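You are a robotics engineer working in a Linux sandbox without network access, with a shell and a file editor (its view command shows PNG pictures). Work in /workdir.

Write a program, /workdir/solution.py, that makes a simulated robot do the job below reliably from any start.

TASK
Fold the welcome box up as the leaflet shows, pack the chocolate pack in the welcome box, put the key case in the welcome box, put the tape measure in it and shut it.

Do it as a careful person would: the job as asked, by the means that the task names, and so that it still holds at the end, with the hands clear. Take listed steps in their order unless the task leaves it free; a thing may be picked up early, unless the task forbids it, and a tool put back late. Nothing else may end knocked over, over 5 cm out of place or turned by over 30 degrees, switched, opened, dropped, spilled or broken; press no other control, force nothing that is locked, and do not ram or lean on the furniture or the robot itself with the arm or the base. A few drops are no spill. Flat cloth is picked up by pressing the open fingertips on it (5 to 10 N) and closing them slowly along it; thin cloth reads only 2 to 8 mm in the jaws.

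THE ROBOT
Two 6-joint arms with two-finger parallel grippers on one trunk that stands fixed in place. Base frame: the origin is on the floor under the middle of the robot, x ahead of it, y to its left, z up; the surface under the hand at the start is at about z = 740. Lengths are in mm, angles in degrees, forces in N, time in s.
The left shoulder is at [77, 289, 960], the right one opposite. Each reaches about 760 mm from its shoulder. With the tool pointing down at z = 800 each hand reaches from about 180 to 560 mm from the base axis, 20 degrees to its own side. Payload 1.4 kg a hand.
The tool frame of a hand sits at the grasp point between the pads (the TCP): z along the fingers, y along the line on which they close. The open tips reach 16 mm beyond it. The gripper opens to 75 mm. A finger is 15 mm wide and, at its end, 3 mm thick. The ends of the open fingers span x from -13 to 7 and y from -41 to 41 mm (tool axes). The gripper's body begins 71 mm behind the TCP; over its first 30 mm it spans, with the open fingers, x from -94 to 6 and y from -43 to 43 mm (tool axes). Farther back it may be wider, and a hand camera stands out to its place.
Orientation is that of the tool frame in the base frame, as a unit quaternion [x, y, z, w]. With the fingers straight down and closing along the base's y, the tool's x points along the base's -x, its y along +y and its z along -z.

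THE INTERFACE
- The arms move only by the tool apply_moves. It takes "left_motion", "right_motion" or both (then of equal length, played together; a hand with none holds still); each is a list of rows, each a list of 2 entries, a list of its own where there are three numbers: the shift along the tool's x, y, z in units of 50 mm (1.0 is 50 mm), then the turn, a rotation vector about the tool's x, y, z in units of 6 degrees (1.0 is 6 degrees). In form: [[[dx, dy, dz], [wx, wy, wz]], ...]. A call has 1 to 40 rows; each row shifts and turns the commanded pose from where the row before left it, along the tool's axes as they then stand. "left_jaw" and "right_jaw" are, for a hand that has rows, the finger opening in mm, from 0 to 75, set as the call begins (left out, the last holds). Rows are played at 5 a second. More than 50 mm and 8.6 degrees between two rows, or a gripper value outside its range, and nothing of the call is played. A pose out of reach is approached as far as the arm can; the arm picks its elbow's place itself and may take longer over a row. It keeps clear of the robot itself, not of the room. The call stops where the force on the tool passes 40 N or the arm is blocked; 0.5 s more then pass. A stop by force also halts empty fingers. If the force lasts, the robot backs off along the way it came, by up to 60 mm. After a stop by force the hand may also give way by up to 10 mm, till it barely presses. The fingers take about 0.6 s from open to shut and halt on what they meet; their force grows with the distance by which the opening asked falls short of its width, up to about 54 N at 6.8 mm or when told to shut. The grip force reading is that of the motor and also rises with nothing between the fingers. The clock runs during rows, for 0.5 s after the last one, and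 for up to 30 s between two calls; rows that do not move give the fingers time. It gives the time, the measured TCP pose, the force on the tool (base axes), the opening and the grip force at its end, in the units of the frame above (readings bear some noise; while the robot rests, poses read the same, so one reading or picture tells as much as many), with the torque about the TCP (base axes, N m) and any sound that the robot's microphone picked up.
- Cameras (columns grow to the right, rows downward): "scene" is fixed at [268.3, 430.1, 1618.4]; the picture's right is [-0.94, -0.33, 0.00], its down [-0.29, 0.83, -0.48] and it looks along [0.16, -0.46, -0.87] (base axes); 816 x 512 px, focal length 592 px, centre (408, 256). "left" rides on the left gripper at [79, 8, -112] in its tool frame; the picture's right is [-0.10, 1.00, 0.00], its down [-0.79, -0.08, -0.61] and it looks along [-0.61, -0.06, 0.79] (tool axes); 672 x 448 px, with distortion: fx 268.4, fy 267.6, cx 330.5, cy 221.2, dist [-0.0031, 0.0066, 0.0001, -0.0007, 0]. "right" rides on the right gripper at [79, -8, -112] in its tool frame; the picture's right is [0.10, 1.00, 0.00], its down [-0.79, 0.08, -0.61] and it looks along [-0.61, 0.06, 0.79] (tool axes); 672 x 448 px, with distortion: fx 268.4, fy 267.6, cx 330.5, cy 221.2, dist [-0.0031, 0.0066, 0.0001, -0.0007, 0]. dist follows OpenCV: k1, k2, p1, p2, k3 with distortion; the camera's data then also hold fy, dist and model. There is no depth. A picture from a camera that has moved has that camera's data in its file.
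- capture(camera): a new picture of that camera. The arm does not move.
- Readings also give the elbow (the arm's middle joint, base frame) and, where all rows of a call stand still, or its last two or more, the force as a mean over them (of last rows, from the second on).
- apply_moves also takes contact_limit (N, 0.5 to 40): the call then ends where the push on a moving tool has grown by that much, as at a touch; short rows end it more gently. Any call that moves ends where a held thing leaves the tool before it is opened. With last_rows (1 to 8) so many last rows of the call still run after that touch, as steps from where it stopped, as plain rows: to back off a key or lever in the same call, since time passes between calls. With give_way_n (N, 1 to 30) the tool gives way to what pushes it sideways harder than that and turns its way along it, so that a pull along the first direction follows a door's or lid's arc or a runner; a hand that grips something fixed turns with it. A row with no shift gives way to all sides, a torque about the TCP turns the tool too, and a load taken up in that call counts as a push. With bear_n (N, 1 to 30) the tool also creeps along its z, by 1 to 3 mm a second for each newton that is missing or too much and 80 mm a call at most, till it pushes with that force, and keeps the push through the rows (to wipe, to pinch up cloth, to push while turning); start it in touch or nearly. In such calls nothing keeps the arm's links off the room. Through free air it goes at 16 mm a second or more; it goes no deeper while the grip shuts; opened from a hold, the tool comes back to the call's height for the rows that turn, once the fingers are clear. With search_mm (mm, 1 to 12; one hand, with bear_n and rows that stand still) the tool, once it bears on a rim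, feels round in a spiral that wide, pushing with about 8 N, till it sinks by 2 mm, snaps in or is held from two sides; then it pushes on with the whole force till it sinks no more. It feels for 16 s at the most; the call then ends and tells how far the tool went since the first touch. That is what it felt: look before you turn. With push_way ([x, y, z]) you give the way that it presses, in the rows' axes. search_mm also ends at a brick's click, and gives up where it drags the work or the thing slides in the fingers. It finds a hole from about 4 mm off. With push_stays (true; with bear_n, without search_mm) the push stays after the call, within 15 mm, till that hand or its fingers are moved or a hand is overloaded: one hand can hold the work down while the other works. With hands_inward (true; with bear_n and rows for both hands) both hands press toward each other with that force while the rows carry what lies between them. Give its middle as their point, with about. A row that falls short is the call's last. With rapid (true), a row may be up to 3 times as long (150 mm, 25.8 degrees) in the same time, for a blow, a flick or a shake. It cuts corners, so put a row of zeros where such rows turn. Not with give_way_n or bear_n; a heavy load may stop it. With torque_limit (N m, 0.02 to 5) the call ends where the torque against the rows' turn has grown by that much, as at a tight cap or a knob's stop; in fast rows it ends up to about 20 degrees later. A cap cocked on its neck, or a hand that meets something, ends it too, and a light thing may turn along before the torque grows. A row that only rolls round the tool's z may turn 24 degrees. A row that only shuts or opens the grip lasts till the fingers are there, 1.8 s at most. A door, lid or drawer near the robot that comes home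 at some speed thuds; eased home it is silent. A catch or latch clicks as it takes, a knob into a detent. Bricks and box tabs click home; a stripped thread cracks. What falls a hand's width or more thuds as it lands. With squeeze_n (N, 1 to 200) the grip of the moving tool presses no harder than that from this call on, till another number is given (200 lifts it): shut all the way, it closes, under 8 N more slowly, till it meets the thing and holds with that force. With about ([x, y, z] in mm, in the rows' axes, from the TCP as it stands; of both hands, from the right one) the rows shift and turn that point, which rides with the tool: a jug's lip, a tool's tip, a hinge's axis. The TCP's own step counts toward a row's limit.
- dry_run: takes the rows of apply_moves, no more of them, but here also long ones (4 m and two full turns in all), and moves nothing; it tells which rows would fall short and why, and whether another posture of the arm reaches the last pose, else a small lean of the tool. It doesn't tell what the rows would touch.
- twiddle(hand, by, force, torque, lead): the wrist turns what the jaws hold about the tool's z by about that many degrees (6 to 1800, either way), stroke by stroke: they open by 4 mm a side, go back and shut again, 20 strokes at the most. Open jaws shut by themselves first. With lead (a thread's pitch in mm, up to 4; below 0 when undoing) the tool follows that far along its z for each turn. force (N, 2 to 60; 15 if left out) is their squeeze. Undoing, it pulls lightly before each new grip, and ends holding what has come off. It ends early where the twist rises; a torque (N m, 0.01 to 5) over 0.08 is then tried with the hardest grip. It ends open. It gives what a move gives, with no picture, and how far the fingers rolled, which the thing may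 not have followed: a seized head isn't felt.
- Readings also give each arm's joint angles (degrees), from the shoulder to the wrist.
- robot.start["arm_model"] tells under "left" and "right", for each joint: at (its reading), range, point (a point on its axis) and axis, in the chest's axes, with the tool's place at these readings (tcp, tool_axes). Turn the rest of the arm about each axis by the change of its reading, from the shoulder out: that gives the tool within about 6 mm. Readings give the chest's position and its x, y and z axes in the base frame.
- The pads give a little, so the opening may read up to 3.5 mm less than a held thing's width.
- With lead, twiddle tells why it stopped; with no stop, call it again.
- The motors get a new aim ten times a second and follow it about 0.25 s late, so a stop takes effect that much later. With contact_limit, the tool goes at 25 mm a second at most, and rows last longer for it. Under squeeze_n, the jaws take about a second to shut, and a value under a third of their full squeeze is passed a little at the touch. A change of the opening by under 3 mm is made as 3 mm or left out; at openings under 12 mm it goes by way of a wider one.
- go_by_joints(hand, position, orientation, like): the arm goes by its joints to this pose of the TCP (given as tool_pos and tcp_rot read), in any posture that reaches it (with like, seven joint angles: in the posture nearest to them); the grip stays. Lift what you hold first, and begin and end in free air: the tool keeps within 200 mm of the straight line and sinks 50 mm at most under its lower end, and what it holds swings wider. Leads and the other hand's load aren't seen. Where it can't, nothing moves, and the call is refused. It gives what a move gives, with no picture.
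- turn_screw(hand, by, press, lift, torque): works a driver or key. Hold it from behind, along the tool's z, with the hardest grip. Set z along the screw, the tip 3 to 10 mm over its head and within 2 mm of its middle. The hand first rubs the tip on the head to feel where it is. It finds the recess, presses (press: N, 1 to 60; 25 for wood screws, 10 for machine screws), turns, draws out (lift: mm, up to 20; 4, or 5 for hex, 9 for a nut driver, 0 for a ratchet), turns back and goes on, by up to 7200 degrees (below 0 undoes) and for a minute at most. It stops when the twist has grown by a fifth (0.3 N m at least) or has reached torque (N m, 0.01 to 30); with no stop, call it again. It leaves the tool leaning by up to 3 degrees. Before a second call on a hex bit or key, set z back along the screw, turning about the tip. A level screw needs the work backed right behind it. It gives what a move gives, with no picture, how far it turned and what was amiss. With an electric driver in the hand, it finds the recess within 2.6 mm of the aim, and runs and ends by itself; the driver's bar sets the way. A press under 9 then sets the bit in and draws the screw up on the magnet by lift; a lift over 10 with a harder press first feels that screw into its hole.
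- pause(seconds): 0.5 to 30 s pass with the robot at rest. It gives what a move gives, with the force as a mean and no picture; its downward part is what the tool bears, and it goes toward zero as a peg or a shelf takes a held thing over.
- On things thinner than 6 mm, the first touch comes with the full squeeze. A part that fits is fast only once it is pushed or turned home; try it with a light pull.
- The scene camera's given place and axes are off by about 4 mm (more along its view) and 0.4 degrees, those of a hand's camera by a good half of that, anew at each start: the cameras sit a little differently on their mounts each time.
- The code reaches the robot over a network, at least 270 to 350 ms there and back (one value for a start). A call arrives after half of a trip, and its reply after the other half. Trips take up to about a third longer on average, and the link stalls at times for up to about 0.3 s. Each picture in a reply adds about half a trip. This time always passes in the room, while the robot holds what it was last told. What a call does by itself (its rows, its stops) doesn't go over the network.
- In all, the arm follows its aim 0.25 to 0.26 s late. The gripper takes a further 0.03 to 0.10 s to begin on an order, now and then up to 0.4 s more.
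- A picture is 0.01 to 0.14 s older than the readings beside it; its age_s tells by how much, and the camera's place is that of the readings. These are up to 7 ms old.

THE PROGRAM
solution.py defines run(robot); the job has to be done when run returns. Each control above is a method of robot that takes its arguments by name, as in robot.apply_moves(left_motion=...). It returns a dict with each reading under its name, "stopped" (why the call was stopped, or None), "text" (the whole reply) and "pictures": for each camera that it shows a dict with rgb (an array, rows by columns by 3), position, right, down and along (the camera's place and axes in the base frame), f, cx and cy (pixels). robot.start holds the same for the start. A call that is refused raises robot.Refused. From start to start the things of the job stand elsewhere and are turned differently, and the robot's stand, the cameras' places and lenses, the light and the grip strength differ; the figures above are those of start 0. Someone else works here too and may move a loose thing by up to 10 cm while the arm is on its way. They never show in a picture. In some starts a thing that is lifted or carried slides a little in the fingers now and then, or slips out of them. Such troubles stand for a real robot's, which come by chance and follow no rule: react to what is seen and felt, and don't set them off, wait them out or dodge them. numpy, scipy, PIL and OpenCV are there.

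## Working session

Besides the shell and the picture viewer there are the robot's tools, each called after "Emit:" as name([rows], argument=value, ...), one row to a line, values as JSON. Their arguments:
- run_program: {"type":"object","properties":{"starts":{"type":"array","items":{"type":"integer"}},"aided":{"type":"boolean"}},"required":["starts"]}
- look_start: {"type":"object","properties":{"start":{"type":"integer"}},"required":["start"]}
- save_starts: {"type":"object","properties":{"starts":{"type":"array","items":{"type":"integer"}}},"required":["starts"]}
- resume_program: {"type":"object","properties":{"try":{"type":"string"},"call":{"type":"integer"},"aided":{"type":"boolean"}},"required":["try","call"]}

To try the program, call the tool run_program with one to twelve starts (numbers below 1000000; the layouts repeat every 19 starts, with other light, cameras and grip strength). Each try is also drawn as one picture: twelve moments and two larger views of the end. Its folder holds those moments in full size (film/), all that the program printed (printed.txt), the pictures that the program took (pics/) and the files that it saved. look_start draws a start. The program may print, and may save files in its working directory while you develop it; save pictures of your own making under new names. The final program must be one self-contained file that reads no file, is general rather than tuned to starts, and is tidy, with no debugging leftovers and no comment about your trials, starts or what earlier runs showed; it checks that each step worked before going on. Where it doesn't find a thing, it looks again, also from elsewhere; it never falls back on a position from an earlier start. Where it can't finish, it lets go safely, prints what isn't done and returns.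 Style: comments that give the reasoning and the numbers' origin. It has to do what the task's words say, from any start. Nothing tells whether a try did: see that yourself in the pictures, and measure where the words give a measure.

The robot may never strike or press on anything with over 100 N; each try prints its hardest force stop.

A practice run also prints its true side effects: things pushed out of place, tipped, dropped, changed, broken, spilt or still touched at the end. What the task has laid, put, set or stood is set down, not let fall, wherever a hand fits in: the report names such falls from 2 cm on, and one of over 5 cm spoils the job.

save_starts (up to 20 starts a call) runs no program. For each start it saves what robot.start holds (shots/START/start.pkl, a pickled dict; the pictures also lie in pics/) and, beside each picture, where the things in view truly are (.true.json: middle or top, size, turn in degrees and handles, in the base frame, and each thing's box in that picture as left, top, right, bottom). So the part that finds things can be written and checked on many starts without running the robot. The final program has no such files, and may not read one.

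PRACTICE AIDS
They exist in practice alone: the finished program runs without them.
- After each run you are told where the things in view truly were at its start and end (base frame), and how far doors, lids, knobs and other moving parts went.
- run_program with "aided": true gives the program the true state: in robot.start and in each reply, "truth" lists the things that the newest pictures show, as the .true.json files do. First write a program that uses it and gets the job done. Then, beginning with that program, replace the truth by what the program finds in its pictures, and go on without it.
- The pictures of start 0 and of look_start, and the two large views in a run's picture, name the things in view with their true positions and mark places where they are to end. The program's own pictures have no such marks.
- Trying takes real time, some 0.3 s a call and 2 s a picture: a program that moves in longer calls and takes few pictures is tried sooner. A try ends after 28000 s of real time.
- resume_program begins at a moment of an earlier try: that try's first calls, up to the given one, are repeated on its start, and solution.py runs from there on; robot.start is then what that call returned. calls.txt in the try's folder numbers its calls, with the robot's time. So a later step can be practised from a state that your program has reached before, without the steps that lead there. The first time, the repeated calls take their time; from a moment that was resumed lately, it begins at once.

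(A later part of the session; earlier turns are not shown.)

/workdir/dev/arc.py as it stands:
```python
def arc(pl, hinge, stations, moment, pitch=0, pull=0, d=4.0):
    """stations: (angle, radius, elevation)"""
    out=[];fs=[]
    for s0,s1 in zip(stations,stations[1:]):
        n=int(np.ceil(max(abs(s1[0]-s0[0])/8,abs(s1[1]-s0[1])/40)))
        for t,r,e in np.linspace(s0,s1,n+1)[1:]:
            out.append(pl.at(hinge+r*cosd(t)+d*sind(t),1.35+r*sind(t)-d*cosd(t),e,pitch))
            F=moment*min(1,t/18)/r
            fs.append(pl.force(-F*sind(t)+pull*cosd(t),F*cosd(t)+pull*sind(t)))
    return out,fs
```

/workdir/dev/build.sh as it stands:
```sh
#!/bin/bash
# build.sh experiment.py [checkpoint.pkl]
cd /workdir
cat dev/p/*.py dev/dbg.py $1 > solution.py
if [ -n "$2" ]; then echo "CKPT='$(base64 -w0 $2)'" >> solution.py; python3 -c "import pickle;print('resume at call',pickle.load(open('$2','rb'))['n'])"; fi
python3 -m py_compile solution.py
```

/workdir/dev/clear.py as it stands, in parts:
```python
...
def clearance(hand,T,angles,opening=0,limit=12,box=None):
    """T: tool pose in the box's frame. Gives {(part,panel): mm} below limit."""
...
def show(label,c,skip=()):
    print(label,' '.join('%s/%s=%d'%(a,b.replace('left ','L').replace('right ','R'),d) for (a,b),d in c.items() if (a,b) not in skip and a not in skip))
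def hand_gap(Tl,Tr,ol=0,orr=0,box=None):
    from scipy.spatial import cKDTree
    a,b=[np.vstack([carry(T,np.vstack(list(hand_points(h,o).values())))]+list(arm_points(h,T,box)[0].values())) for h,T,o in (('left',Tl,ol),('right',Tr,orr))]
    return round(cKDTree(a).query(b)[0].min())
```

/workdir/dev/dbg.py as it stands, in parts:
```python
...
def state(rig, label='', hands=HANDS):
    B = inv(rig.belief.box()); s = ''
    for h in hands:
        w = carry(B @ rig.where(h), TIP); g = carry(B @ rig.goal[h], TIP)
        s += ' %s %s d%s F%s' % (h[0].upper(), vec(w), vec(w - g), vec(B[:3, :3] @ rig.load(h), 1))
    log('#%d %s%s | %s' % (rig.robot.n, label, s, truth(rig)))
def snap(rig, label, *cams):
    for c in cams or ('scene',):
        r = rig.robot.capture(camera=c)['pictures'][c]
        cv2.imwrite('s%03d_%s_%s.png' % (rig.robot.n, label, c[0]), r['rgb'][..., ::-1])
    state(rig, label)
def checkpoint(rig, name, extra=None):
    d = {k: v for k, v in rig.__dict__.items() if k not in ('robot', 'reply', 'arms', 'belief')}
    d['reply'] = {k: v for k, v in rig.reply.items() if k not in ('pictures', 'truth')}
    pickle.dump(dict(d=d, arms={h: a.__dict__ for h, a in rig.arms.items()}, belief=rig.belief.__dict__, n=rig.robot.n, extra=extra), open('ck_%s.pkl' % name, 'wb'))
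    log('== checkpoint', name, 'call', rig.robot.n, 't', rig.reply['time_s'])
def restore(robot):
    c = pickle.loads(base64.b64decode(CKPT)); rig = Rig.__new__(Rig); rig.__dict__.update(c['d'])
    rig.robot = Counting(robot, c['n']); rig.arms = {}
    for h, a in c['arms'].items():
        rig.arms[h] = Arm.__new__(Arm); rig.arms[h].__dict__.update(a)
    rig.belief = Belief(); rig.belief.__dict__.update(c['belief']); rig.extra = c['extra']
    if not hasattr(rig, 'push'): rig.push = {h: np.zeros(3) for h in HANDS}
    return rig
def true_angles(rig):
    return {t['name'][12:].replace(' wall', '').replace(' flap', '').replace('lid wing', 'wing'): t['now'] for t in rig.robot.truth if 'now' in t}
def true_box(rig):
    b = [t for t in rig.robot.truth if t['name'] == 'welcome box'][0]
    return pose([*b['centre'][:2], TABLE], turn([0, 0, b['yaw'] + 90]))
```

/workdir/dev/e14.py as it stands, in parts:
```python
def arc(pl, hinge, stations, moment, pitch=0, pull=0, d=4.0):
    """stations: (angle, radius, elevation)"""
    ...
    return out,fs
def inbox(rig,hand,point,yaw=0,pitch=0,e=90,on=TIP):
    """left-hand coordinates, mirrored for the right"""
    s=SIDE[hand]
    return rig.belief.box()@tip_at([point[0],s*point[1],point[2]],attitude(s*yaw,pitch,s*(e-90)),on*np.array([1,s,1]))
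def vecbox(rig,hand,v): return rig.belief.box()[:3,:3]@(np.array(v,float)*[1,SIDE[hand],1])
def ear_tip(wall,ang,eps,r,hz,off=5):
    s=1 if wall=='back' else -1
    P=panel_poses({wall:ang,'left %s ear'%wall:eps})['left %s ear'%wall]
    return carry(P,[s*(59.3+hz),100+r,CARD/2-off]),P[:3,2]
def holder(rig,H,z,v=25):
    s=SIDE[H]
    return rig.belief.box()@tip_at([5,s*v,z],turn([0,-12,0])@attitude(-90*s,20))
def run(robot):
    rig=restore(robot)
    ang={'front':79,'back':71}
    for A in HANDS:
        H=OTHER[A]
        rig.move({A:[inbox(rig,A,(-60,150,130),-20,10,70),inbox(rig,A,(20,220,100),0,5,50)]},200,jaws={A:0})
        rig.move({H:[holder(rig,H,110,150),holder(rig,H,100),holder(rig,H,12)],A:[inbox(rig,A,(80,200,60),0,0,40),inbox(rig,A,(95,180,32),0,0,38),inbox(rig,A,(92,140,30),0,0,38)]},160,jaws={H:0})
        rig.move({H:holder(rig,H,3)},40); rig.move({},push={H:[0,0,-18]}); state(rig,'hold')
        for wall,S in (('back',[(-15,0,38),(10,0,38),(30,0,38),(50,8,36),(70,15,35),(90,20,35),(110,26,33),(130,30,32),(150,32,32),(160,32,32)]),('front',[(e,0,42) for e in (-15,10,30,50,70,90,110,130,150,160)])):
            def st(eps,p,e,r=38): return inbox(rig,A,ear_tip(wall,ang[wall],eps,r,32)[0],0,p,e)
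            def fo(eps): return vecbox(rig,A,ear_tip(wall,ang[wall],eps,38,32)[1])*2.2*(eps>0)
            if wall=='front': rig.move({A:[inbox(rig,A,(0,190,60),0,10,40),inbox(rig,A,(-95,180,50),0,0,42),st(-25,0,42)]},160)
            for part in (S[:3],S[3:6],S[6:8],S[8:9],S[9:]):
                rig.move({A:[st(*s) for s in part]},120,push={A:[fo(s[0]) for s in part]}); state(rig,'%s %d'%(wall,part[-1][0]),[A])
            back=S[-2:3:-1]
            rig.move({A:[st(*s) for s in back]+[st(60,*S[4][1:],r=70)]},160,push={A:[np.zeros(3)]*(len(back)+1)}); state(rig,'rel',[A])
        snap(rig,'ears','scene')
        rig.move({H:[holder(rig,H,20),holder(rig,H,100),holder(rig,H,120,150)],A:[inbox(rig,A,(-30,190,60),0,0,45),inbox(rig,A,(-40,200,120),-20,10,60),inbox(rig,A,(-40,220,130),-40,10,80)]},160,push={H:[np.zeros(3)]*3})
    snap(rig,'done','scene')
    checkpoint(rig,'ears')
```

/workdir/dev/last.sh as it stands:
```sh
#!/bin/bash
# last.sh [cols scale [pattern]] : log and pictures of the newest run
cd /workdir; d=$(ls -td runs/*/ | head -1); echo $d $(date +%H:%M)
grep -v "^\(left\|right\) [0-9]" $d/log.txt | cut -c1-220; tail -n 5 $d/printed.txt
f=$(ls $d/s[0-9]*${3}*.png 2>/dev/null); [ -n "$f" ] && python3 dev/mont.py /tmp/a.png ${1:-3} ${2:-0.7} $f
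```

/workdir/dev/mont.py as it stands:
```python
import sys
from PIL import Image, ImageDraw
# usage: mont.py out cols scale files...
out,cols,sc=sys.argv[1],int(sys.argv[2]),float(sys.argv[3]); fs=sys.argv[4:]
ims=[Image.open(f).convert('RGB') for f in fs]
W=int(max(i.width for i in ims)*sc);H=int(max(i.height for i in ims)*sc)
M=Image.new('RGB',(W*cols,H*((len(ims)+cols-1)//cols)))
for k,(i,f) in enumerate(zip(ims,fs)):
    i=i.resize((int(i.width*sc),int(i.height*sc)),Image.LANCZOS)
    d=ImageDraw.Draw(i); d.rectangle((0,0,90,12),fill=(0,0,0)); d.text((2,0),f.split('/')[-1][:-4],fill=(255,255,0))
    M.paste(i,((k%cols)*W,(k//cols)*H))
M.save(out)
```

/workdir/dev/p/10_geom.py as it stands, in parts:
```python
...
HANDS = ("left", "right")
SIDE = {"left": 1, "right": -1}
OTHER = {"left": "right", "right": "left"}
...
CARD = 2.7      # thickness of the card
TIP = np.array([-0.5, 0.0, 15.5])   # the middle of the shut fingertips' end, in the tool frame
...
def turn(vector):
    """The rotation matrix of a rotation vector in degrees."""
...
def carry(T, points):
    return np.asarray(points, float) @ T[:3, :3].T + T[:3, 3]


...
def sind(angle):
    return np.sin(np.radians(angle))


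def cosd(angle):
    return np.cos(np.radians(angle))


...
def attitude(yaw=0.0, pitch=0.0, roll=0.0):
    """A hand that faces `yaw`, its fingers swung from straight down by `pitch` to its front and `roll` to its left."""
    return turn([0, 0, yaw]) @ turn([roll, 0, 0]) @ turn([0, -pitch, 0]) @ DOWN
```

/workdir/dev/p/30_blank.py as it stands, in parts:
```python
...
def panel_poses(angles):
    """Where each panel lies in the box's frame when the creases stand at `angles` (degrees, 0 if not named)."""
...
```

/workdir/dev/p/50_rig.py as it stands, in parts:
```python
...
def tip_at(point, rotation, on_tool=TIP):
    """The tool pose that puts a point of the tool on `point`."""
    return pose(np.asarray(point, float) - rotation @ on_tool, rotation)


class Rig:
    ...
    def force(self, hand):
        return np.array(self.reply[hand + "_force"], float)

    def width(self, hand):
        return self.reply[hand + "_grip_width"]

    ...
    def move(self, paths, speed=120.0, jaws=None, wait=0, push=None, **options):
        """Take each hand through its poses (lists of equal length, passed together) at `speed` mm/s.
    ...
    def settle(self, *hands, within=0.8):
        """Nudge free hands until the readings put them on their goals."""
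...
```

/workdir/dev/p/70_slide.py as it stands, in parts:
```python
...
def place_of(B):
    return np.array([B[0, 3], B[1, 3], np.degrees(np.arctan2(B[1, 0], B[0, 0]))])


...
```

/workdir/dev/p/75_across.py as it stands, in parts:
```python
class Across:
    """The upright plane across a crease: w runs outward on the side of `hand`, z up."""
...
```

```bash
cd /workdir; python3 - <<'E'
s=open('dev/e14.py').read()
head=s[s.index('def inbox'):s.index('def run')]
head+='''def sync(rig):
    if not rig.robot.truth: return dict(front=80,back=75)
    if not any(t['name']=='welcome box' for t in rig.robot.truth): rig.robot.capture(camera='scene')
    rig.belief.mean[-3:]=place_of(true_box(rig))+[-1,-5,0]
    ANG.update(true_angles(rig)); return ANG
ANG={}
'''
open('dev/arc.py','a').write(head)
open('dev/e14.py','w').write(open('dev/arc.py').read()+'''def run(robot):
    rig=restore(robot)
    for A in HANDS:
        H=OTHER[A]
        rig.move({A:[inbox(rig,A,(-60,170,130),-20,10,70),inbox(rig,A,(0,230,100),0,5,50)]},200,jaws={A:0}); state(rig,'a',[A])
        rig.move({H:[holder(rig,H,110,150),holder(rig,H,100),holder(rig,H,12)]},160,jaws={H:0}); state(rig,'b',[H])
        rig.move({H:holder(rig,H,3)},40); rig.move({},push={H:[0,0,-18]}); state(rig,'hold',[H]); ang=sync(rig)
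        rig.move({A:[inbox(rig,A,(80,200,50),0,0,40),inbox(rig,A,(95,180,20),0,0,38),inbox(rig,A,(85,140,18),0,0,38)]},160)
        for wall,S in (('back',[(-15,0,38),(10,0,38),(30,0,38),(50,8,36),(70,15,35),(90,20,35),(110,26,33),(130,30,32),(150,32,32),(160,32,32)]),('front',[(e,0,42) for e in (-15,10,30,50,70,90,110,130,150,160)])):
            def st(eps,p,e,r=38): return inbox(rig,A,ear_tip(wall,ang[wall],eps,r,np.interp(eps,[90,130],[18,13]))[0],0,p,e)
            def fo(eps): return (vecbox(rig,A,ear_tip(wall,ang[wall],eps,38,32)[1])*2.2+[0,0,-0.5])*(eps>0)
            if wall=='front': rig.move({A:[inbox(rig,A,(0,190,50),0,10,40),inbox(rig,A,(-95,180,30),0,0,42),st(-25,0,42)]},160)
            for part in (S[:3],S[3:6],S[6:8],S[8:]):
                rig.move({A:[st(*s) for s in part]},120,push={A:[fo(s[0]) for s in part]}); state(rig,'%s %d'%(wall,part[-1][0]),[A])
            back=S[-2:3:-1]
            rig.move({A:[st(*s) for s in back]+[st(60,*S[4][1:],r=70)]},160,push={A:[np.zeros(3)]*(len(back)+1)}); state(rig,'rel',[A])
        rig.move({},push={H:np.zeros(3)}); state(rig,'off',[H])
        rig.move({H:[holder(rig,H,20),holder(rig,H,100),holder(rig,H,120,150)],A:[inbox(rig,A,(-30,190,60),0,0,45),inbox(rig,A,(-40,200,120),-20,10,60),inbox(rig,A,(-40,220,130),-40,10,80)]},160); state(rig,'out',[H]); sync(rig)
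    snap(rig,'done','scene')
    checkpoint(rig,'ears')
''')
E
dev/build.sh dev/e14.py runs/030_start2/ck_turned.pkl; python3 dev/dry.py
```

```text
resume at call 125
dry ok; tight joints: {}
```

Emit:
resume_program(try="030_start2", call=125, aided=true)

```text
start 2: the program ran to its end; ended at 302 s after 37 calls; force stops 0; side effects: none; picture: runs/032_start2/film.png
truly, at the start (base frame, mm): welcome box middle [370.0, 42.0, 741.0], turned -98.0 degrees; chocolate pack middle [313.0, -299.0, 748.0], turned 97.0 degrees; welcome box inside top [373.0, 42.0, 743.0], turned -98.0 degrees; key case middle [379.0, 376.0, 748.0], turned -167.0 degrees; tape measure middle [575.0, 325.0, 748.0], turned -155.0 degrees; welcome box left wall top middle [394.0, 216.0, 741.0], turned to 0.0 degrees (shut 90.0, open 0.0); welcome box left inner wall middle [399.0, 253.0, 741.0], turned to 0.0 degrees (shut 90.0, open 0.0); welcome box left outer wall middle [389.0, 179.0, 741.0], turned to -0.0 degrees (shut 90.0, open 0.0); welcome box left front ear middle [296.0, 180.0, 741.0], turned to -0.0 degrees (shut 90.0, open 0.0); welcome box left back ear middle [478.0, 155.0, 741.0], turned to 0.0 degrees (shut 90.0, open 0.0); welcome box right front ear middle [261.0, -70.0, 741.0], turned to -0.0 degrees (shut 90.0, open 0.0); welcome box right outer wall middle [350.0, -95.0, 741.0], turned to -0.0 degrees (shut 90.0, open 0.0); welcome box right wall top middle [345.0, -132.0, 741.0], turned to 0.0 degrees (shut 90.0, open 0.0); welcome box right inner wall middle [340.0, -169.0, 741.0], turned to 0.0 degrees (shut 90.0, open 0.0); welcome box front wall middle [277.0, 55.0, 741.0], turned to 0.0 degrees (shut 90.0, open 0.0); welcome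 box left lid wing middle [570.0, 133.0, 741.0], turned to 0.0 degrees (shut 90.0, open 0.0)
truly, at the end (base frame, mm): welcome box middle [403.0, 4.0, 741.0], turned -90.0 degrees; chocolate pack middle [313.0, -299.0, 748.0], turned 97.0 degrees; welcome box inside top [407.0, 4.0, 743.0], turned -90.0 degrees; key case middle [379.0, 376.0, 748.0], turned -167.0 degrees; tape measure middle [575.0, 325.0, 748.0], turned -155.0 degrees; welcome box left front ear middle [356.0, 104.0, 782.0], turned to 88.5 degrees (shut 90.0, open 0.0); welcome box left back ear middle [452.0, 108.0, 783.0], turned to 81.5 degrees (shut 90.0, open 0.0); welcome box left lid wing middle [515.0, 122.0, 856.0], turned to 0.4 degrees (shut 90.0, open 0.0); welcome box left outer wall middle [402.0, 142.0, 742.0], turned to 0.0 degrees (shut 90.0, open 0.0); welcome box left wall top middle [402.0, 179.0, 742.0], turned to 0.1 degrees (shut 90.0, open 0.0); welcome box left inner wall middle [402.0, 217.0, 742.0], turned to -0.0 degrees (shut 90.0, open 0.0); welcome box right inner wall middle [405.0, -209.0, 742.0], turned to -0.0 degrees (shut 90.0, open 0.0); welcome box right wall top middle [404.0, -172.0, 742.0], turned to 0.0 degrees (shut 90.0, open 0.0); welcome box right front ear middle [358.0, -97.0, 782.0], turned to 88.9 degrees (shut 90.0, open 0.0); welcome box right outer wall middle [404.0, -134.0, 742.0], turned to 0.0 degrees (shut 90.0, open 0.0); welcome box right back ear middle [453.0, -100.0, 783.0], turned to 80.4 degrees (shut 90.0, open 0.0)
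truly, parts that move: welcome box left wall top turns from 90 (shut) to 0 (open) degrees: 0 at the start, 0 to 0.1 on the way, 0.1 at the end; welcome box left inner wall turns from 90 (shut) to 0 (open) degrees: 0 at the start, 0 to 0 on the way, -0 at the end; welcome box left outer wall turns from 90 (shut) to 0 (open) degrees: -0 at the start, -0 to 0.1 on the way, 0 at the end; welcome box left front ear turns from 90 (shut) to 0 (open) degrees: -0 at the start, -6.6 to 171.4 on the way, 88.5 at the end; welcome box left back ear turns from 90 (shut) to 0 (open) degrees: 0 at the start, -5.2 to 157.5 on the way, 81.5 at the end; welcome box right front ear turns from 90 (shut) to 0 (open) degrees: -0 at the start, -9.7 to 172 on the way, 88.9 at the end; welcome box right outer wall turns from 90 (shut) to 0 (open) degrees: -0 at the start, -0 to -0 on the way, 0 at the end; welcome box right wall top turns from 90 (shut) to 0 (open) degrees: 0 at the start, 0 to 0 on the way, 0 at the end
```

```bash
cd /workdir; dev/last.sh 2 0.8
```

```text
runs/032_start2/ 21:34
#126 a L (-1,232,101) d(-1,2,1) F(0.1,-1.2,-1.4) | F=79 B=71 tuck=-1 Lfe=-7 Lbe=-5 box 401,5,741 y0 t0
#127 b R (2,-26,10) d(-3,-1,-2) F(-0.7,-0.8,1.1) | F=79 B=71 Lfe=-7 Rfe=-7 Rbe=-5 box 401,5,741 y0 t0
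#129 hold R (-3,-28,-0) d(-8,-3,-3) F(0.6,-0.0,-18.3) | F=79 B=71 Lfe=-7 Rfe=-7 Rbe=-5 box 401,5,741 y0 t0
#131 back 30 L (47,133,23) d(-4,-2,0) F(-1.6,-0.5,0.2) | F=79 B=75 Lfe=-7 Lbe=38 Rfe=-7 Rbe=-5 box 401,5,741 y0 t0
#132 back 90 L (26,102,31) d(-3,-3,0) F(0.1,-0.9,0.1) | F=79 B=75 Lfe=-7 Lbe=91 Rfe=-7 Rbe=-5 box 401,5,741 y0 t0
#133 back 130 L (33,82,22) d(0,3,-2) F(1.5,-2.6,-0.8) | F=79 B=70 Lfe=-7 Lbe=122 Rfe=-7 Rbe=-5 box 401,5,741 y0 t0
#134 back 160 L (49,70,19) d(3,4,-1) F(2.3,-2.6,-2.1) | F=79 B=64 Lfe=-6 Lbe=158 Rfe=-7 Rbe=-5 box 401,5,741 y0 t0
#135 rel L (10,139,36) d(-1,-1,-2) F(-0.5,0.7,0.4) | F=79 B=64 Lfe=-5 Lbe=82 Rfe=-7 Rbe=-5 box 401,5,741 y0 t0
#137 front 30 L (-42,137,22) d(6,1,0) F(1.0,-2.0,-0.9) | F=81 B=64 Lfe=37 Lbe=82 Rfe=-7 Rbe=-5 box 402,2,741 y1 t0
#138 front 90 L (-25,104,26) d(1,-1,0) F(0.1,-2.1,-0.5) | F=80 B=64 Lfe=82 Lbe=82 Rfe=-7 Rbe=-5 box 402,2,741 y1 t0
#139 front 130 L (-36,82,16) d(-6,2,-4) F(-1.4,-2.2,-0.9) | F=75 B=64 Lfe=130 Lbe=82 Rfe=-7 Rbe=-5 box 402,2,741 y1 t0
#140 front 160 L (-50,67,15) d(-6,1,-2) F(-1.6,-0.8,-0.8) | F=72 B=64 Lfe=171 Lbe=83 Rfe=-7 Rbe=-5 box 402,2,741 y1 t0
#141 rel L (-5,141,30) d(0,1,0) F(0.1,-1.1,-1.0) | F=72 B=64 Lfe=89 Lbe=82 Rfe=-7 Rbe=-5 box 402,2,741 y1 t0
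#142 off R (2,-29,4) d(-3,-4,1) F(1.3,1.3,-2.8) | F=72 B=64 Lfe=89 Lbe=82 Rfe=-7 Rbe=-5 box 402,2,741 y1 t0
#143 out R (3,-150,119) d(-2,0,-1) F(0.2,-0.0,-0.3) | Lfe=89 Lbe=82 Rfe=-7 Rbe=-5 box 402,2,741 y1 t0
#144 a R (-1,-229,99) d(-1,1,-1) F(-0.1,-0.4,0.6) | Lfe=89 Lbe=82 Rfe=-7 Rbe=-5 box 402,2,741 y1 t0
#145 b L (4,27,12) d(-1,2,0) F(-0.1,-0.0,-0.2) | F=72 B=64 Lfe=89 Lbe=82 Rfe=-7 box 402,2,741 y1 t0
#147 hold L (0,29,2) d(-5,4,-1) F(0.3,-0.1,-18.7) | F=72 B=64 Lfe=88 Lbe=82 Rfe=-7 box 402,2,741 y1 t0
#149 back 30 R (51,-133,22) d(-3,2,-2) F(-1.3,0.5,0.4) | F=72 B=72 Lfe=88 Lbe=82 Rfe=-7 Rbe=33 box 402,2,741 y1 t0
#150 back 90 R (30,-104,32) d(-3,1,-2) F(0.4,1.8,-0.2) | F=72 B=72 Lfe=88 Lbe=82 Rfe=-7 Rbe=88 box 402,2,741 y1 t0
#151 back 130 R (34,-82,22) d(-2,-2,-5) F(0.8,1.6,-0.4) | F=72 B=70 Lfe=88 Lbe=82 Rfe=-7 Rbe=121 box 402,2,741 y1 t0
#152 back 160 R (48,-71,15) d(-1,-5,-6) F(2.5,2.6,-1.5) | F=72 B=65 Lfe=88 Lbe=82 Rfe=-7 Rbe=155 box 402,2,741 y1 t0
#153 rel R (12,-140,41) d(-3,-1,-2) F(0.2,0.7,-0.3) | F=72 B=65 Lfe=88 Lbe=82 Rfe=-7 Rbe=80 box 402,2,741 y1 t0
#155 front 30 R (-45,-136,22) d(5,0,-1) F(1.0,0.8,0.4) | F=78 B=65 Lfe=88 Lbe=82 Rfe=37 Rbe=80 box 403,4,741 y0 t0
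#156 front 90 R (-28,-104,29) d(0,1,-1) F(0.3,1.4,0.2) | F=77 B=65 Lfe=88 Lbe=82 Rfe=82 Rbe=80 box 403,4,741 y0 t0
#157 front 130 R (-38,-82,19) d(-6,-2,-5) F(-1.0,2.0,-0.5) | F=73 B=65 Lfe=88 Lbe=82 Rfe=131 Rbe=80 box 403,4,741 y0 t0
#158 front 160 R (-52,-67,16) d(-5,-1,-3) F(-1.6,0.9,-1.0) | F=69 B=65 Lfe=88 Lbe=82 Rfe=172 Rbe=80 box 403,4,741 y0 t0
#159 rel R (-9,-139,36) d(0,0,-0) F(0.6,-0.2,0.4) | F=69 B=65 Lfe=88 Lbe=82 Rfe=89 Rbe=80 box 403,4,741 y0 t0
#160 off L (5,28,4) d(0,3,1) F(0.3,-0.8,-1.8) | F=69 B=65 Lfe=88 Lbe=82 Rfe=89 Rbe=80 box 403,4,741 y0 t0
#161 out L (6,151,118) d(1,1,-2) F(-0.4,-0.0,0.8) | Lfe=88 Lbe=82 Rfe=89 Rbe=80 box 403,4,741 y0 t0
#162 done L (2,149,118) d(1,1,-2) F(-0.4,-0.0,0.8) R (-39,-224,130) d(-2,-1,0) F(0.1,0.2,-0.3) | Lfe=88 Lbe=82 Rfe=89 Rbe=80 box 403,4,741 y0 t0
== checkpoint ears call 162 t 301.0
```

```bash
cd /workdir; cat > dev/t15.py <<'E'
import sys; sys.path.insert(0,'/workdir/dev')
from clear import *
def at(w,z,e,pitch=0,outer=0,u=0): return tip_at([u,w,z],attitude(0,pitch,e-90),TIP+[0,outer,0])
def face(o,phi,r,off=3):
    P=panel_poses({'left outer':o,'left top':phi/2,'left inner':phi/2})['left inner']
    return carry(P,[0,179.2+r,CARD/2-off])[1:]
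for v,p in ((25,20),(45,22),(60,22),(75,15)):
  Hd=tip_at([5,-v,2.7],turn([0,-12,0])@attitude(90,p))
  show(('holder',v,p),clearance('right',Hd,{'front':80,'back':80,'right back ear':90,'right front ear':90,'right outer':90,'right top':90,'right inner':90},limit=15))
  for o,phi,e,w in ((80,24,50,70),(92,30,50,70),(92,60,55,70),(92,90,70,66),(91,120,88,56),(90,150,90,36),(90,180,90,10)):
    T=at(*face(o,phi,52),e,20,-w/2)
    c=clearance('left',T,{'front':80,'back':80,'left back ear':90,'left front ear':90,'left outer':o,'left top':phi/2,'left inner':phi/2},w)
    if v==25: show((o,phi,np.round(carry(T,TIP+[0,w/2,0]))),c)
    print(hand_gap(T,Hd,w),end=' ')
  print()
E
python3 dev/t15.py
```

```text
('holder', 25, 20) finger/table=14 finger/floor=11
(80, 24, array([  0., 159.,  83.])) tip/Linner=0 finger/Linner=8
69 (92, 30, array([  0., 127.,  78.])) tip/Linner=0 finger/Linner=12
37 (92, 60, array([  0., 110.,  63.])) tip/Lfront ear=12 tip/Louter=7 tip/Ltop=11 tip/Linner=0
15 (92, 90, array([  0., 106.,  54.])) tip/Lfront ear=8 tip/Lback ear=10 tip/Louter=2 tip/Ltop=10 tip/Linner=0 finger/Lfront ear=11 finger/Louter=8 finger/Ltop=10
8 (91, 120, array([  0., 106.,  48.])) tip/Lfront ear=6 tip/Lback ear=8 tip/Louter=2 tip/Ltop=8 tip/Linner=0 finger/Lfront ear=6 finger/Lback ear=10 finger/Louter=3 finger/Ltop=4 finger/Linner=10
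0 (90, 150, array([  0., 104.,  29.])) tip/Lfront ear=3 tip/Lback ear=3 tip/Louter=0 tip/Linner=1 finger/Lfront ear=3 finger/Lback ear=3 finger/Louter=0 finger/Ltop=1 finger/Linner=6
1 (90, 180, array([  0., 103.,  19.])) tip/Lfront ear=2 tip/Lback ear=2 tip/Louter=0 tip/Linner=2 finger/Lfront ear=2 finger/Lback ear=2 finger/Louter=0 finger/Ltop=0 finger/Linner=2
2 
('holder', 45, 22) finger/table=13 finger/floor=11 plate/Rfront ear=15 plate/Rtop=11 plate/Rinner=10
92 60 39 32 16 9 18 
('holder', 60, 22) finger/table=13 finger/floor=11 finger/Rfront ear=4 finger/Rback ear=10 finger/Router=7 finger/Rtop=2 finger/Rinner=1 plate/Rfront ear=1 plate/Router=3 plate/Rtop=0 plate/Rinner=0
106 74 53 47 29 22 32 
('holder', 75, 15) tip/Rinner=11 finger/table=14 finger/floor=12 finger/Rfront ear=0 finger/Rback ear=3 finger/Router=1 finger/Rtop=0 finger/Rinner=0 plate/Rfront ear=1 plate/Router=0 plate/Rtop=0 plate/Rinner=0
110 78 55 49 22 15 24 
```

```bash
cd /workdir; cat >> dev/arc.py <<'E'
def face(o,phi,r,off=3):
    P=panel_poses({'left outer':o,'left top':phi/2,'left inner':phi/2})['left inner']
    return carry(P,[0,179.2+r,CARD/2-off])[1:],P[1:3,2]
def side_wall(rig,A):
    H=OTHER[A]; a=Across(rig,A,(0,SIDE[A]))
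    rig.move({A:[a.at(250,100,84),a.at(258,10,84,outer=23)],H:[holder(rig,H,110,150),holder(rig,H,100,45)]},160,jaws={A:40,H:0})
    rig.move({H:holder(rig,H,12,45)},160); rig.settle(A,H)
    rig.move({H:holder(rig,H,3,45),A:a.at(256,-1,84,outer=23)},40); rig.move({},push={H:[0,0,-18]}); state(rig,'hold'); sync(rig); a=Across(rig,A,(0,SIDE[A]))
    P=7
    rig.move({A:a.at(243,-1,84,outer=20)},30)
    rig.move({A:a.at(245.5,0,84,outer=20)},push={A:a.force(-P,-0.5),H:a.force(P/2,-18)}); state(rig,'pre')
    V=lambda t:min(1.3,t/18)
    for ts in ((4,8,12,16),(20,24,28)):
        rig.move({A:[a.at(103+(142.5-t/10)*cosd(t),142.5*sind(t),84-t/2,outer=20) for t in ts]},60,push={A:[a.force(-P*cosd(t)-V(t)*sind(t),-P*sind(t)+V(t)*cosd(t)) for t in ts]}); state(rig,'t%d'%ts[-1],[A])
    rig.move({A:[a.at(262,66,60,outer=20),a.at(275,30,45,10,outer=23)]},120,push={A:[np.zeros(3)]*2,H:[a.force(0,-18)]*2}); state(rig,'rel',[A])
    rig.move({A:a.at(262,5,32,10)},100,jaws={A:0})
    rig.move({A:a.at(228,5,32,10)},80); state(rig,'under',[A])
    def st(o,phi,e,w,p=20): return a.at(*face(o,phi,52)[0],e,p,-w/2)
    def fo(o,phi,F): return a.force(*face(o,phi,52)[1]*F)
    for S in ([(5,15,32,0,12),(20,20,32,0,15),(35,22,36,0),(50,22,40,0)],):
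        rig.move({A:[st(*s) for s in S]},100,push={A:[fo(s[0],s[1],1.2) for s in S]}); state(rig,str(S[-1]),[A])
    rig.move({A:st(65,22,42,70)},60,jaws={A:70},wait=2); state(rig,'open',[A])
    for S,F in (([(80,24,50,70),(92,30,50,70)],1.5),([(92,45,52,70),(92,60,55,70)],3),([(92,75,62,70)],3)):
        rig.move({A:[st(*s) for s in S]},80,push={A:[fo(s[0],s[1],F) for s in S]}); state(rig,str(S[-1]),[A])
    snap(rig,'half','scene',A)
    rig.move({},push={H:np.zeros(3)})
    rig.move({H:[holder(rig,H,20,45),holder(rig,H,100,50),holder(rig,H,120,170)]},160); state(rig,'out',[A])
    checkpoint(rig,'half'+A[0])
    for s in ((92,90,70,66),(91,105,80,62),(91,120,88,56),(90,135,90,47),(90,150,90,36),(90,165,90,23),(90,180,90,10)):
        rig.move({A:st(*s)},60,push={A:a.force(0,-2.5)},jaws={A:s[3]}); state(rig,str(s)+' w%.1f'%rig.width(A),[A])
    snap(rig,'in','scene',A)
    rig.move({},jaws={A:0},wait=4); state(rig,'shut w%.1f'%rig.width(A),[A])
    rig.move({},jaws={A:30},push={A:np.zeros(3)},wait=4); state(rig,'open',[A])
    rig.move({A:a.at(100,110,90,20)},100); snap(rig,'done','scene',A)
    checkpoint(rig,'side'+A[0])
E
cat dev/arc.py > dev/e15.py; cat >> dev/e15.py <<'E'
def run(robot):
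    rig=restore(robot); sync(rig)
    side_wall(rig,'right')
E
dev/build.sh dev/e15.py runs/032_start2/ck_ears.pkl; python3 dev/dry.py
```

```text
resume at call 162
dry ok; tight joints: {}
```

Emit:
resume_program(try="032_start2", call=162, aided=true)

```text
start 2: the program ran to its end; ended at 356 s after 37 calls; force stops 0; side effects: none; picture: runs/033_start2/film.png
truly, at the start (base frame, mm): welcome box middle [370.0, 42.0, 741.0], turned -98.0 degrees; chocolate pack middle [313.0, -299.0, 748.0], turned 97.0 degrees; welcome box inside top [373.0, 42.0, 743.0], turned -98.0 degrees; key case middle [379.0, 376.0, 748.0], turned -167.0 degrees; tape measure middle [575.0, 325.0, 748.0], turned -155.0 degrees; welcome box left wall top middle [394.0, 216.0, 741.0], turned to 0.0 degrees (shut 90.0, open 0.0); welcome box left inner wall middle [399.0, 253.0, 741.0], turned to 0.0 degrees (shut 90.0, open 0.0); welcome box left outer wall middle [389.0, 179.0, 741.0], turned to -0.0 degrees (shut 90.0, open 0.0); welcome box left front ear middle [296.0, 180.0, 741.0], turned to -0.0 degrees (shut 90.0, open 0.0); welcome box left back ear middle [478.0, 155.0, 741.0], turned to 0.0 degrees (shut 90.0, open 0.0); welcome box right front ear middle [261.0, -70.0, 741.0], turned to -0.0 degrees (shut 90.0, open 0.0); welcome box right outer wall middle [350.0, -95.0, 741.0], turned to -0.0 degrees (shut 90.0, open 0.0); welcome box right wall top middle [345.0, -132.0, 741.0], turned to 0.0 degrees (shut 90.0, open 0.0); welcome box right inner wall middle [340.0, -169.0, 741.0], turned to 0.0 degrees (shut 90.0, open 0.0); welcome box front wall middle [277.0, 55.0, 741.0], turned to 0.0 degrees (shut 90.0, open 0.0); welcome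 box left lid wing middle [570.0, 133.0, 741.0], turned to 0.0 degrees (shut 90.0, open 0.0)
truly, at the end (base frame, mm): welcome box middle [399.0, 20.0, 741.0], turned -91.0 degrees; chocolate pack middle [313.0, -299.0, 748.0], turned 97.0 degrees; welcome box inside top [403.0, 19.0, 743.0], turned -91.0 degrees; key case middle [379.0, 376.0, 748.0], turned -167.0 degrees; tape measure middle [575.0, 325.0, 748.0], turned -155.0 degrees; welcome box right inner wall middle [398.0, -100.0, 824.0], turned to 64.9 degrees (shut 90.0, open 0.0); welcome box right wall top middle [397.0, -126.0, 800.0], turned to 23.5 degrees (shut 90.0, open 0.0); welcome box right front ear middle [353.0, -81.0, 782.0], turned to 88.0 degrees (shut 90.0, open 0.0); welcome box right outer wall middle [398.0, -105.0, 769.0], turned to 53.0 degrees (shut 90.0, open 0.0); welcome box right back ear middle [448.0, -85.0, 783.0], turned to 80.5 degrees (shut 90.0, open 0.0); welcome box right lid wing middle [513.0, -100.0, 855.0], turned to 0.4 degrees (shut 90.0, open 0.0); welcome box left back ear middle [451.0, 123.0, 783.0], turned to 81.2 degrees (shut 90.0, open 0.0); welcome box left front ear middle [355.0, 121.0, 782.0], turned to 88.1 degrees (shut 90.0, open 0.0); welcome box left lid wing middle [516.0, 136.0, 855.0], turned to 0.4 degrees (shut 90.0, open 0.0); welcome box left wall top middle [402.0, 195.0, 742.0], turned to 0.9 degrees (shut 90.0, open 0.0); welcome box left outer wall middle [401.0, 158.0, 742.0], turned to 0.1 degrees (shut 90.0, open 0.0)
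truly, parts that move: welcome box left wall top turns from 90 (shut) to 0 (open) degrees: 0 at the start, 0 to 0.9 on the way, 0.9 at the end; welcome box left inner wall turns from 90 (shut) to 0 (open) degrees: 0 at the start, 0 to 0 on the way, -0 at the end; welcome box left outer wall turns from 90 (shut) to 0 (open) degrees: -0 at the start, -0 to 1.7 on the way, 0.1 at the end; welcome box left front ear turns from 90 (shut) to 0 (open) degrees: -0 at the start, -6.6 to 171.4 on the way, 88.1 at the end; welcome box left back ear turns from 90 (shut) to 0 (open) degrees: 0 at the start, -5.2 to 157.5 on the way, 81.2 at the end; welcome box right front ear turns from 90 (shut) to 0 (open) degrees: -0 at the start, -9.7 to 172 on the way, 88 at the end; welcome box right outer wall turns from 90 (shut) to 0 (open) degrees: -0 at the start, -0 to 94.6 on the way, 53 at the end; welcome box right wall top turns from 90 (shut) to 0 (open) degrees: 0 at the start, 0 to 56.7 on the way, 23.5 at the end
```

```bash
cd /workdir; dev/last.sh 2 0.75 | sed 's/Lfe=8[0-9] Lbe=8[0-9] //'
```

```text
runs/033_start2/ 21:39
#169 hold L (0,49,2) d(-5,4,-1) F(0.2,-0.1,-18.7) R (-1,-234,1) d(-1,0,-0) F(-0.1,-0.0,0.7) | F=69 B=65 Rfe=89 Rbe=80 box 403,4,741 y0 t0
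#171 pre L (0,46,2) d(-5,1,-1) F(0.4,-3.4,-18.9) R (1,-222,2) d(1,3,-0) F(0.3,6.2,1.1) | F=69 B=65 Rfe=89 Rbe=80 box 403,4,741 y0 t0
#172 t16 R (0,-214,45) d(0,5,1) F(0.2,5.7,0.4) | F=69 B=65 Rfe=89 Rbe=80 Ro=3 Rt=14 Ri=13 box 403,4,741 y0 t0
#173 t28 R (0,-193,76) d(0,14,3) F(0.2,3.5,-1.3) | F=69 B=65 Rfe=89 Rbe=80 Ro=6 Rt=35 Ri=16 box 403,4,741 y0 t0
#174 rel R (0,-259,44) d(0,0,-2) F(-0.1,-0.1,0.2) | F=69 B=65 Rfe=89 Rt=10 box 403,4,741 y0 t0
#176 under R (0,-230,4) d(0,-2,-1) F(0.1,1.0,-0.4) | F=69 B=65 Rfe=89 Rbe=80 Ro=1 Rt=12 Ri=2 box 403,4,741 y0 t0
#177 (50, 22, 40, 0) R (-2,-169,108) d(-2,1,-1) F(0.3,1.3,-0.1) | F=69 B=65 Rfe=89 Rbe=80 Ro=44 Rt=25 Ri=8 box 403,4,741 y0 t0
#178 open R (0,-161,97) d(0,2,1) F(0.1,0.8,-0.1) | F=69 B=65 Rfe=89 Rbe=80 Ro=60 Rt=24 Ri=8 box 403,4,741 y0 t0
#179 (92, 30, 50, 70) R (0,-99,100) d(0,1,-1) F(0.1,1.2,-1.2) | F=69 B=65 Rfe=92 Rbe=92 Ro=90 Rt=25 Ri=9 box 403,4,741 y0 t0
#180 (92, 60, 55, 70) R (-1,-78,85) d(-1,3,1) F(0.5,1.4,-3.5) | F=69 B=65 Rfe=105 Rbe=103 Ro=95 Rt=37 Ri=15 box 403,4,741 y0 t0
#181 (92, 75, 62, 70) R (0,-76,75) d(0,2,0) F(0.6,1.3,-4.5) | F=69 B=65 Rfe=106 Rbe=104 Ro=94 Rt=53 Ri=16 box 403,4,741 y0 t0
#183 half L (1,50,1) d(-4,5,-2) F(0.4,-0.4,-18.7) R (0,-76,75) d(0,2,0) F(0.6,1.3,-4.5) | F=69 B=65 Rfe=106 Rbe=104 Ro=94 Rt=53 Ri=16 box 403,4,741 y0 t0
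#185 out R (-1,-75,74) d(-1,2,0) F(0.4,0.5,-3.3) | F=69 B=65 Rfe=105 Rbe=104 Ro=93 Rt=53 Ri=16 box 403,4,741 y0 t0
== checkpoint halfr call 185 t 337.9
#186 (92, 90, 70, 66) w66.1 R (-1,-75,64) d(-1,0,-1) F(0.4,0.4,-3.6) | F=70 B=65 Rfe=104 Rbe=102 Ro=92 Rt=57 Ri=31 box 403,4,741 y0 t0
#187 (91, 105, 80, 62) w62.2 R (-1,-75,58) d(-1,1,-0) F(0.4,0.2,-3.5) | F=70 B=65 Rfe=104 Rbe=102 Ro=93 Rt=49 Ri=52 box 403,3,741 y0 t0
#188 (91, 120, 88, 56) w56.0 R (0,-76,54) d(0,2,5) F(1.1,0.5,-5.6) | F=70 B=65 Rfe=104 Rbe=102 Ro=94 Rt=42 Ri=68 box 403,2,741 y1 t0
#189 (90, 135, 90, 47) w47.3 R (0,-78,51) d(0,4,13) F(2.2,0.8,-9.2) | F=70 B=65 Rfe=102 Rbe=101 Ro=94 Rt=31 Ri=86 box 404,3,741 y1 t0
#190 (90, 150, 90, 36) w36.7 R (6,-78,49) d(6,8,20) F(2.9,1.3,-12.4) | F=69 B=65 Rfe=93 Rbe=92 Ro=91 Rt=24 Ri=106 box 407,12,741 y1 t0
#191 (90, 165, 90, 23) w31.9 R (6,-82,49) d(6,10,26) F(4.4,2.0,-16.1) | F=70 B=65 Rfe=89 Rbe=89 Ro=90 Rt=23 Ri=110 box 407,12,741 y1 t0
#192 (90, 180, 90, 10) w31.1 R (6,-83,49) d(6,16,30) F(5.5,1.8,-18.3) | F=70 B=65 Rfe=89 Rbe=89 Ro=90 Rt=22 Ri=111 box 407,12,741 y1 t0
#194 in L (4,173,119) d(-1,3,-1) F(-0.0,-0.5,-0.5) R (6,-83,49) d(6,16,30) F(5.5,1.8,-18.3) | F=70 B=65 Rfe=89 Rbe=89 Ro=90 Rt=22 Ri=111 box 407,12,741 y1 t0
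#195 shut w31.1 R (6,-83,49) d(6,16,30) F(5.5,1.8,-18.3) | F=70 B=65 Rfe=89 Rbe=89 Ro=90 Rt=22 Ri=111 box 407,12,741 y1 t0
#196 open R (7,-82,50) d(7,16,31) F(5.5,1.8,-16.6) | F=70 B=65 Rfe=89 Rbe=89 Ro=89 Rt=24 Ri=108 box 408,12,741 y1 t0
   #197 STOPPED stopped in row 5 (right hand): the held thing left the tool; the commanded pose is now the measured one
#199 done L (4,173,119) d(-1,3,-1) F(0.0,-0.5,-0.3) R (-1,-97,110) d(0,0,0) F(0.0,0.0,0.0) | Lt=1 Rfe=88 Rbe=80 Ro=53 Rt=24 Ri=65 box 399,20,741 y-1 t0
== checkpoint sider call 199 t 354.8
```

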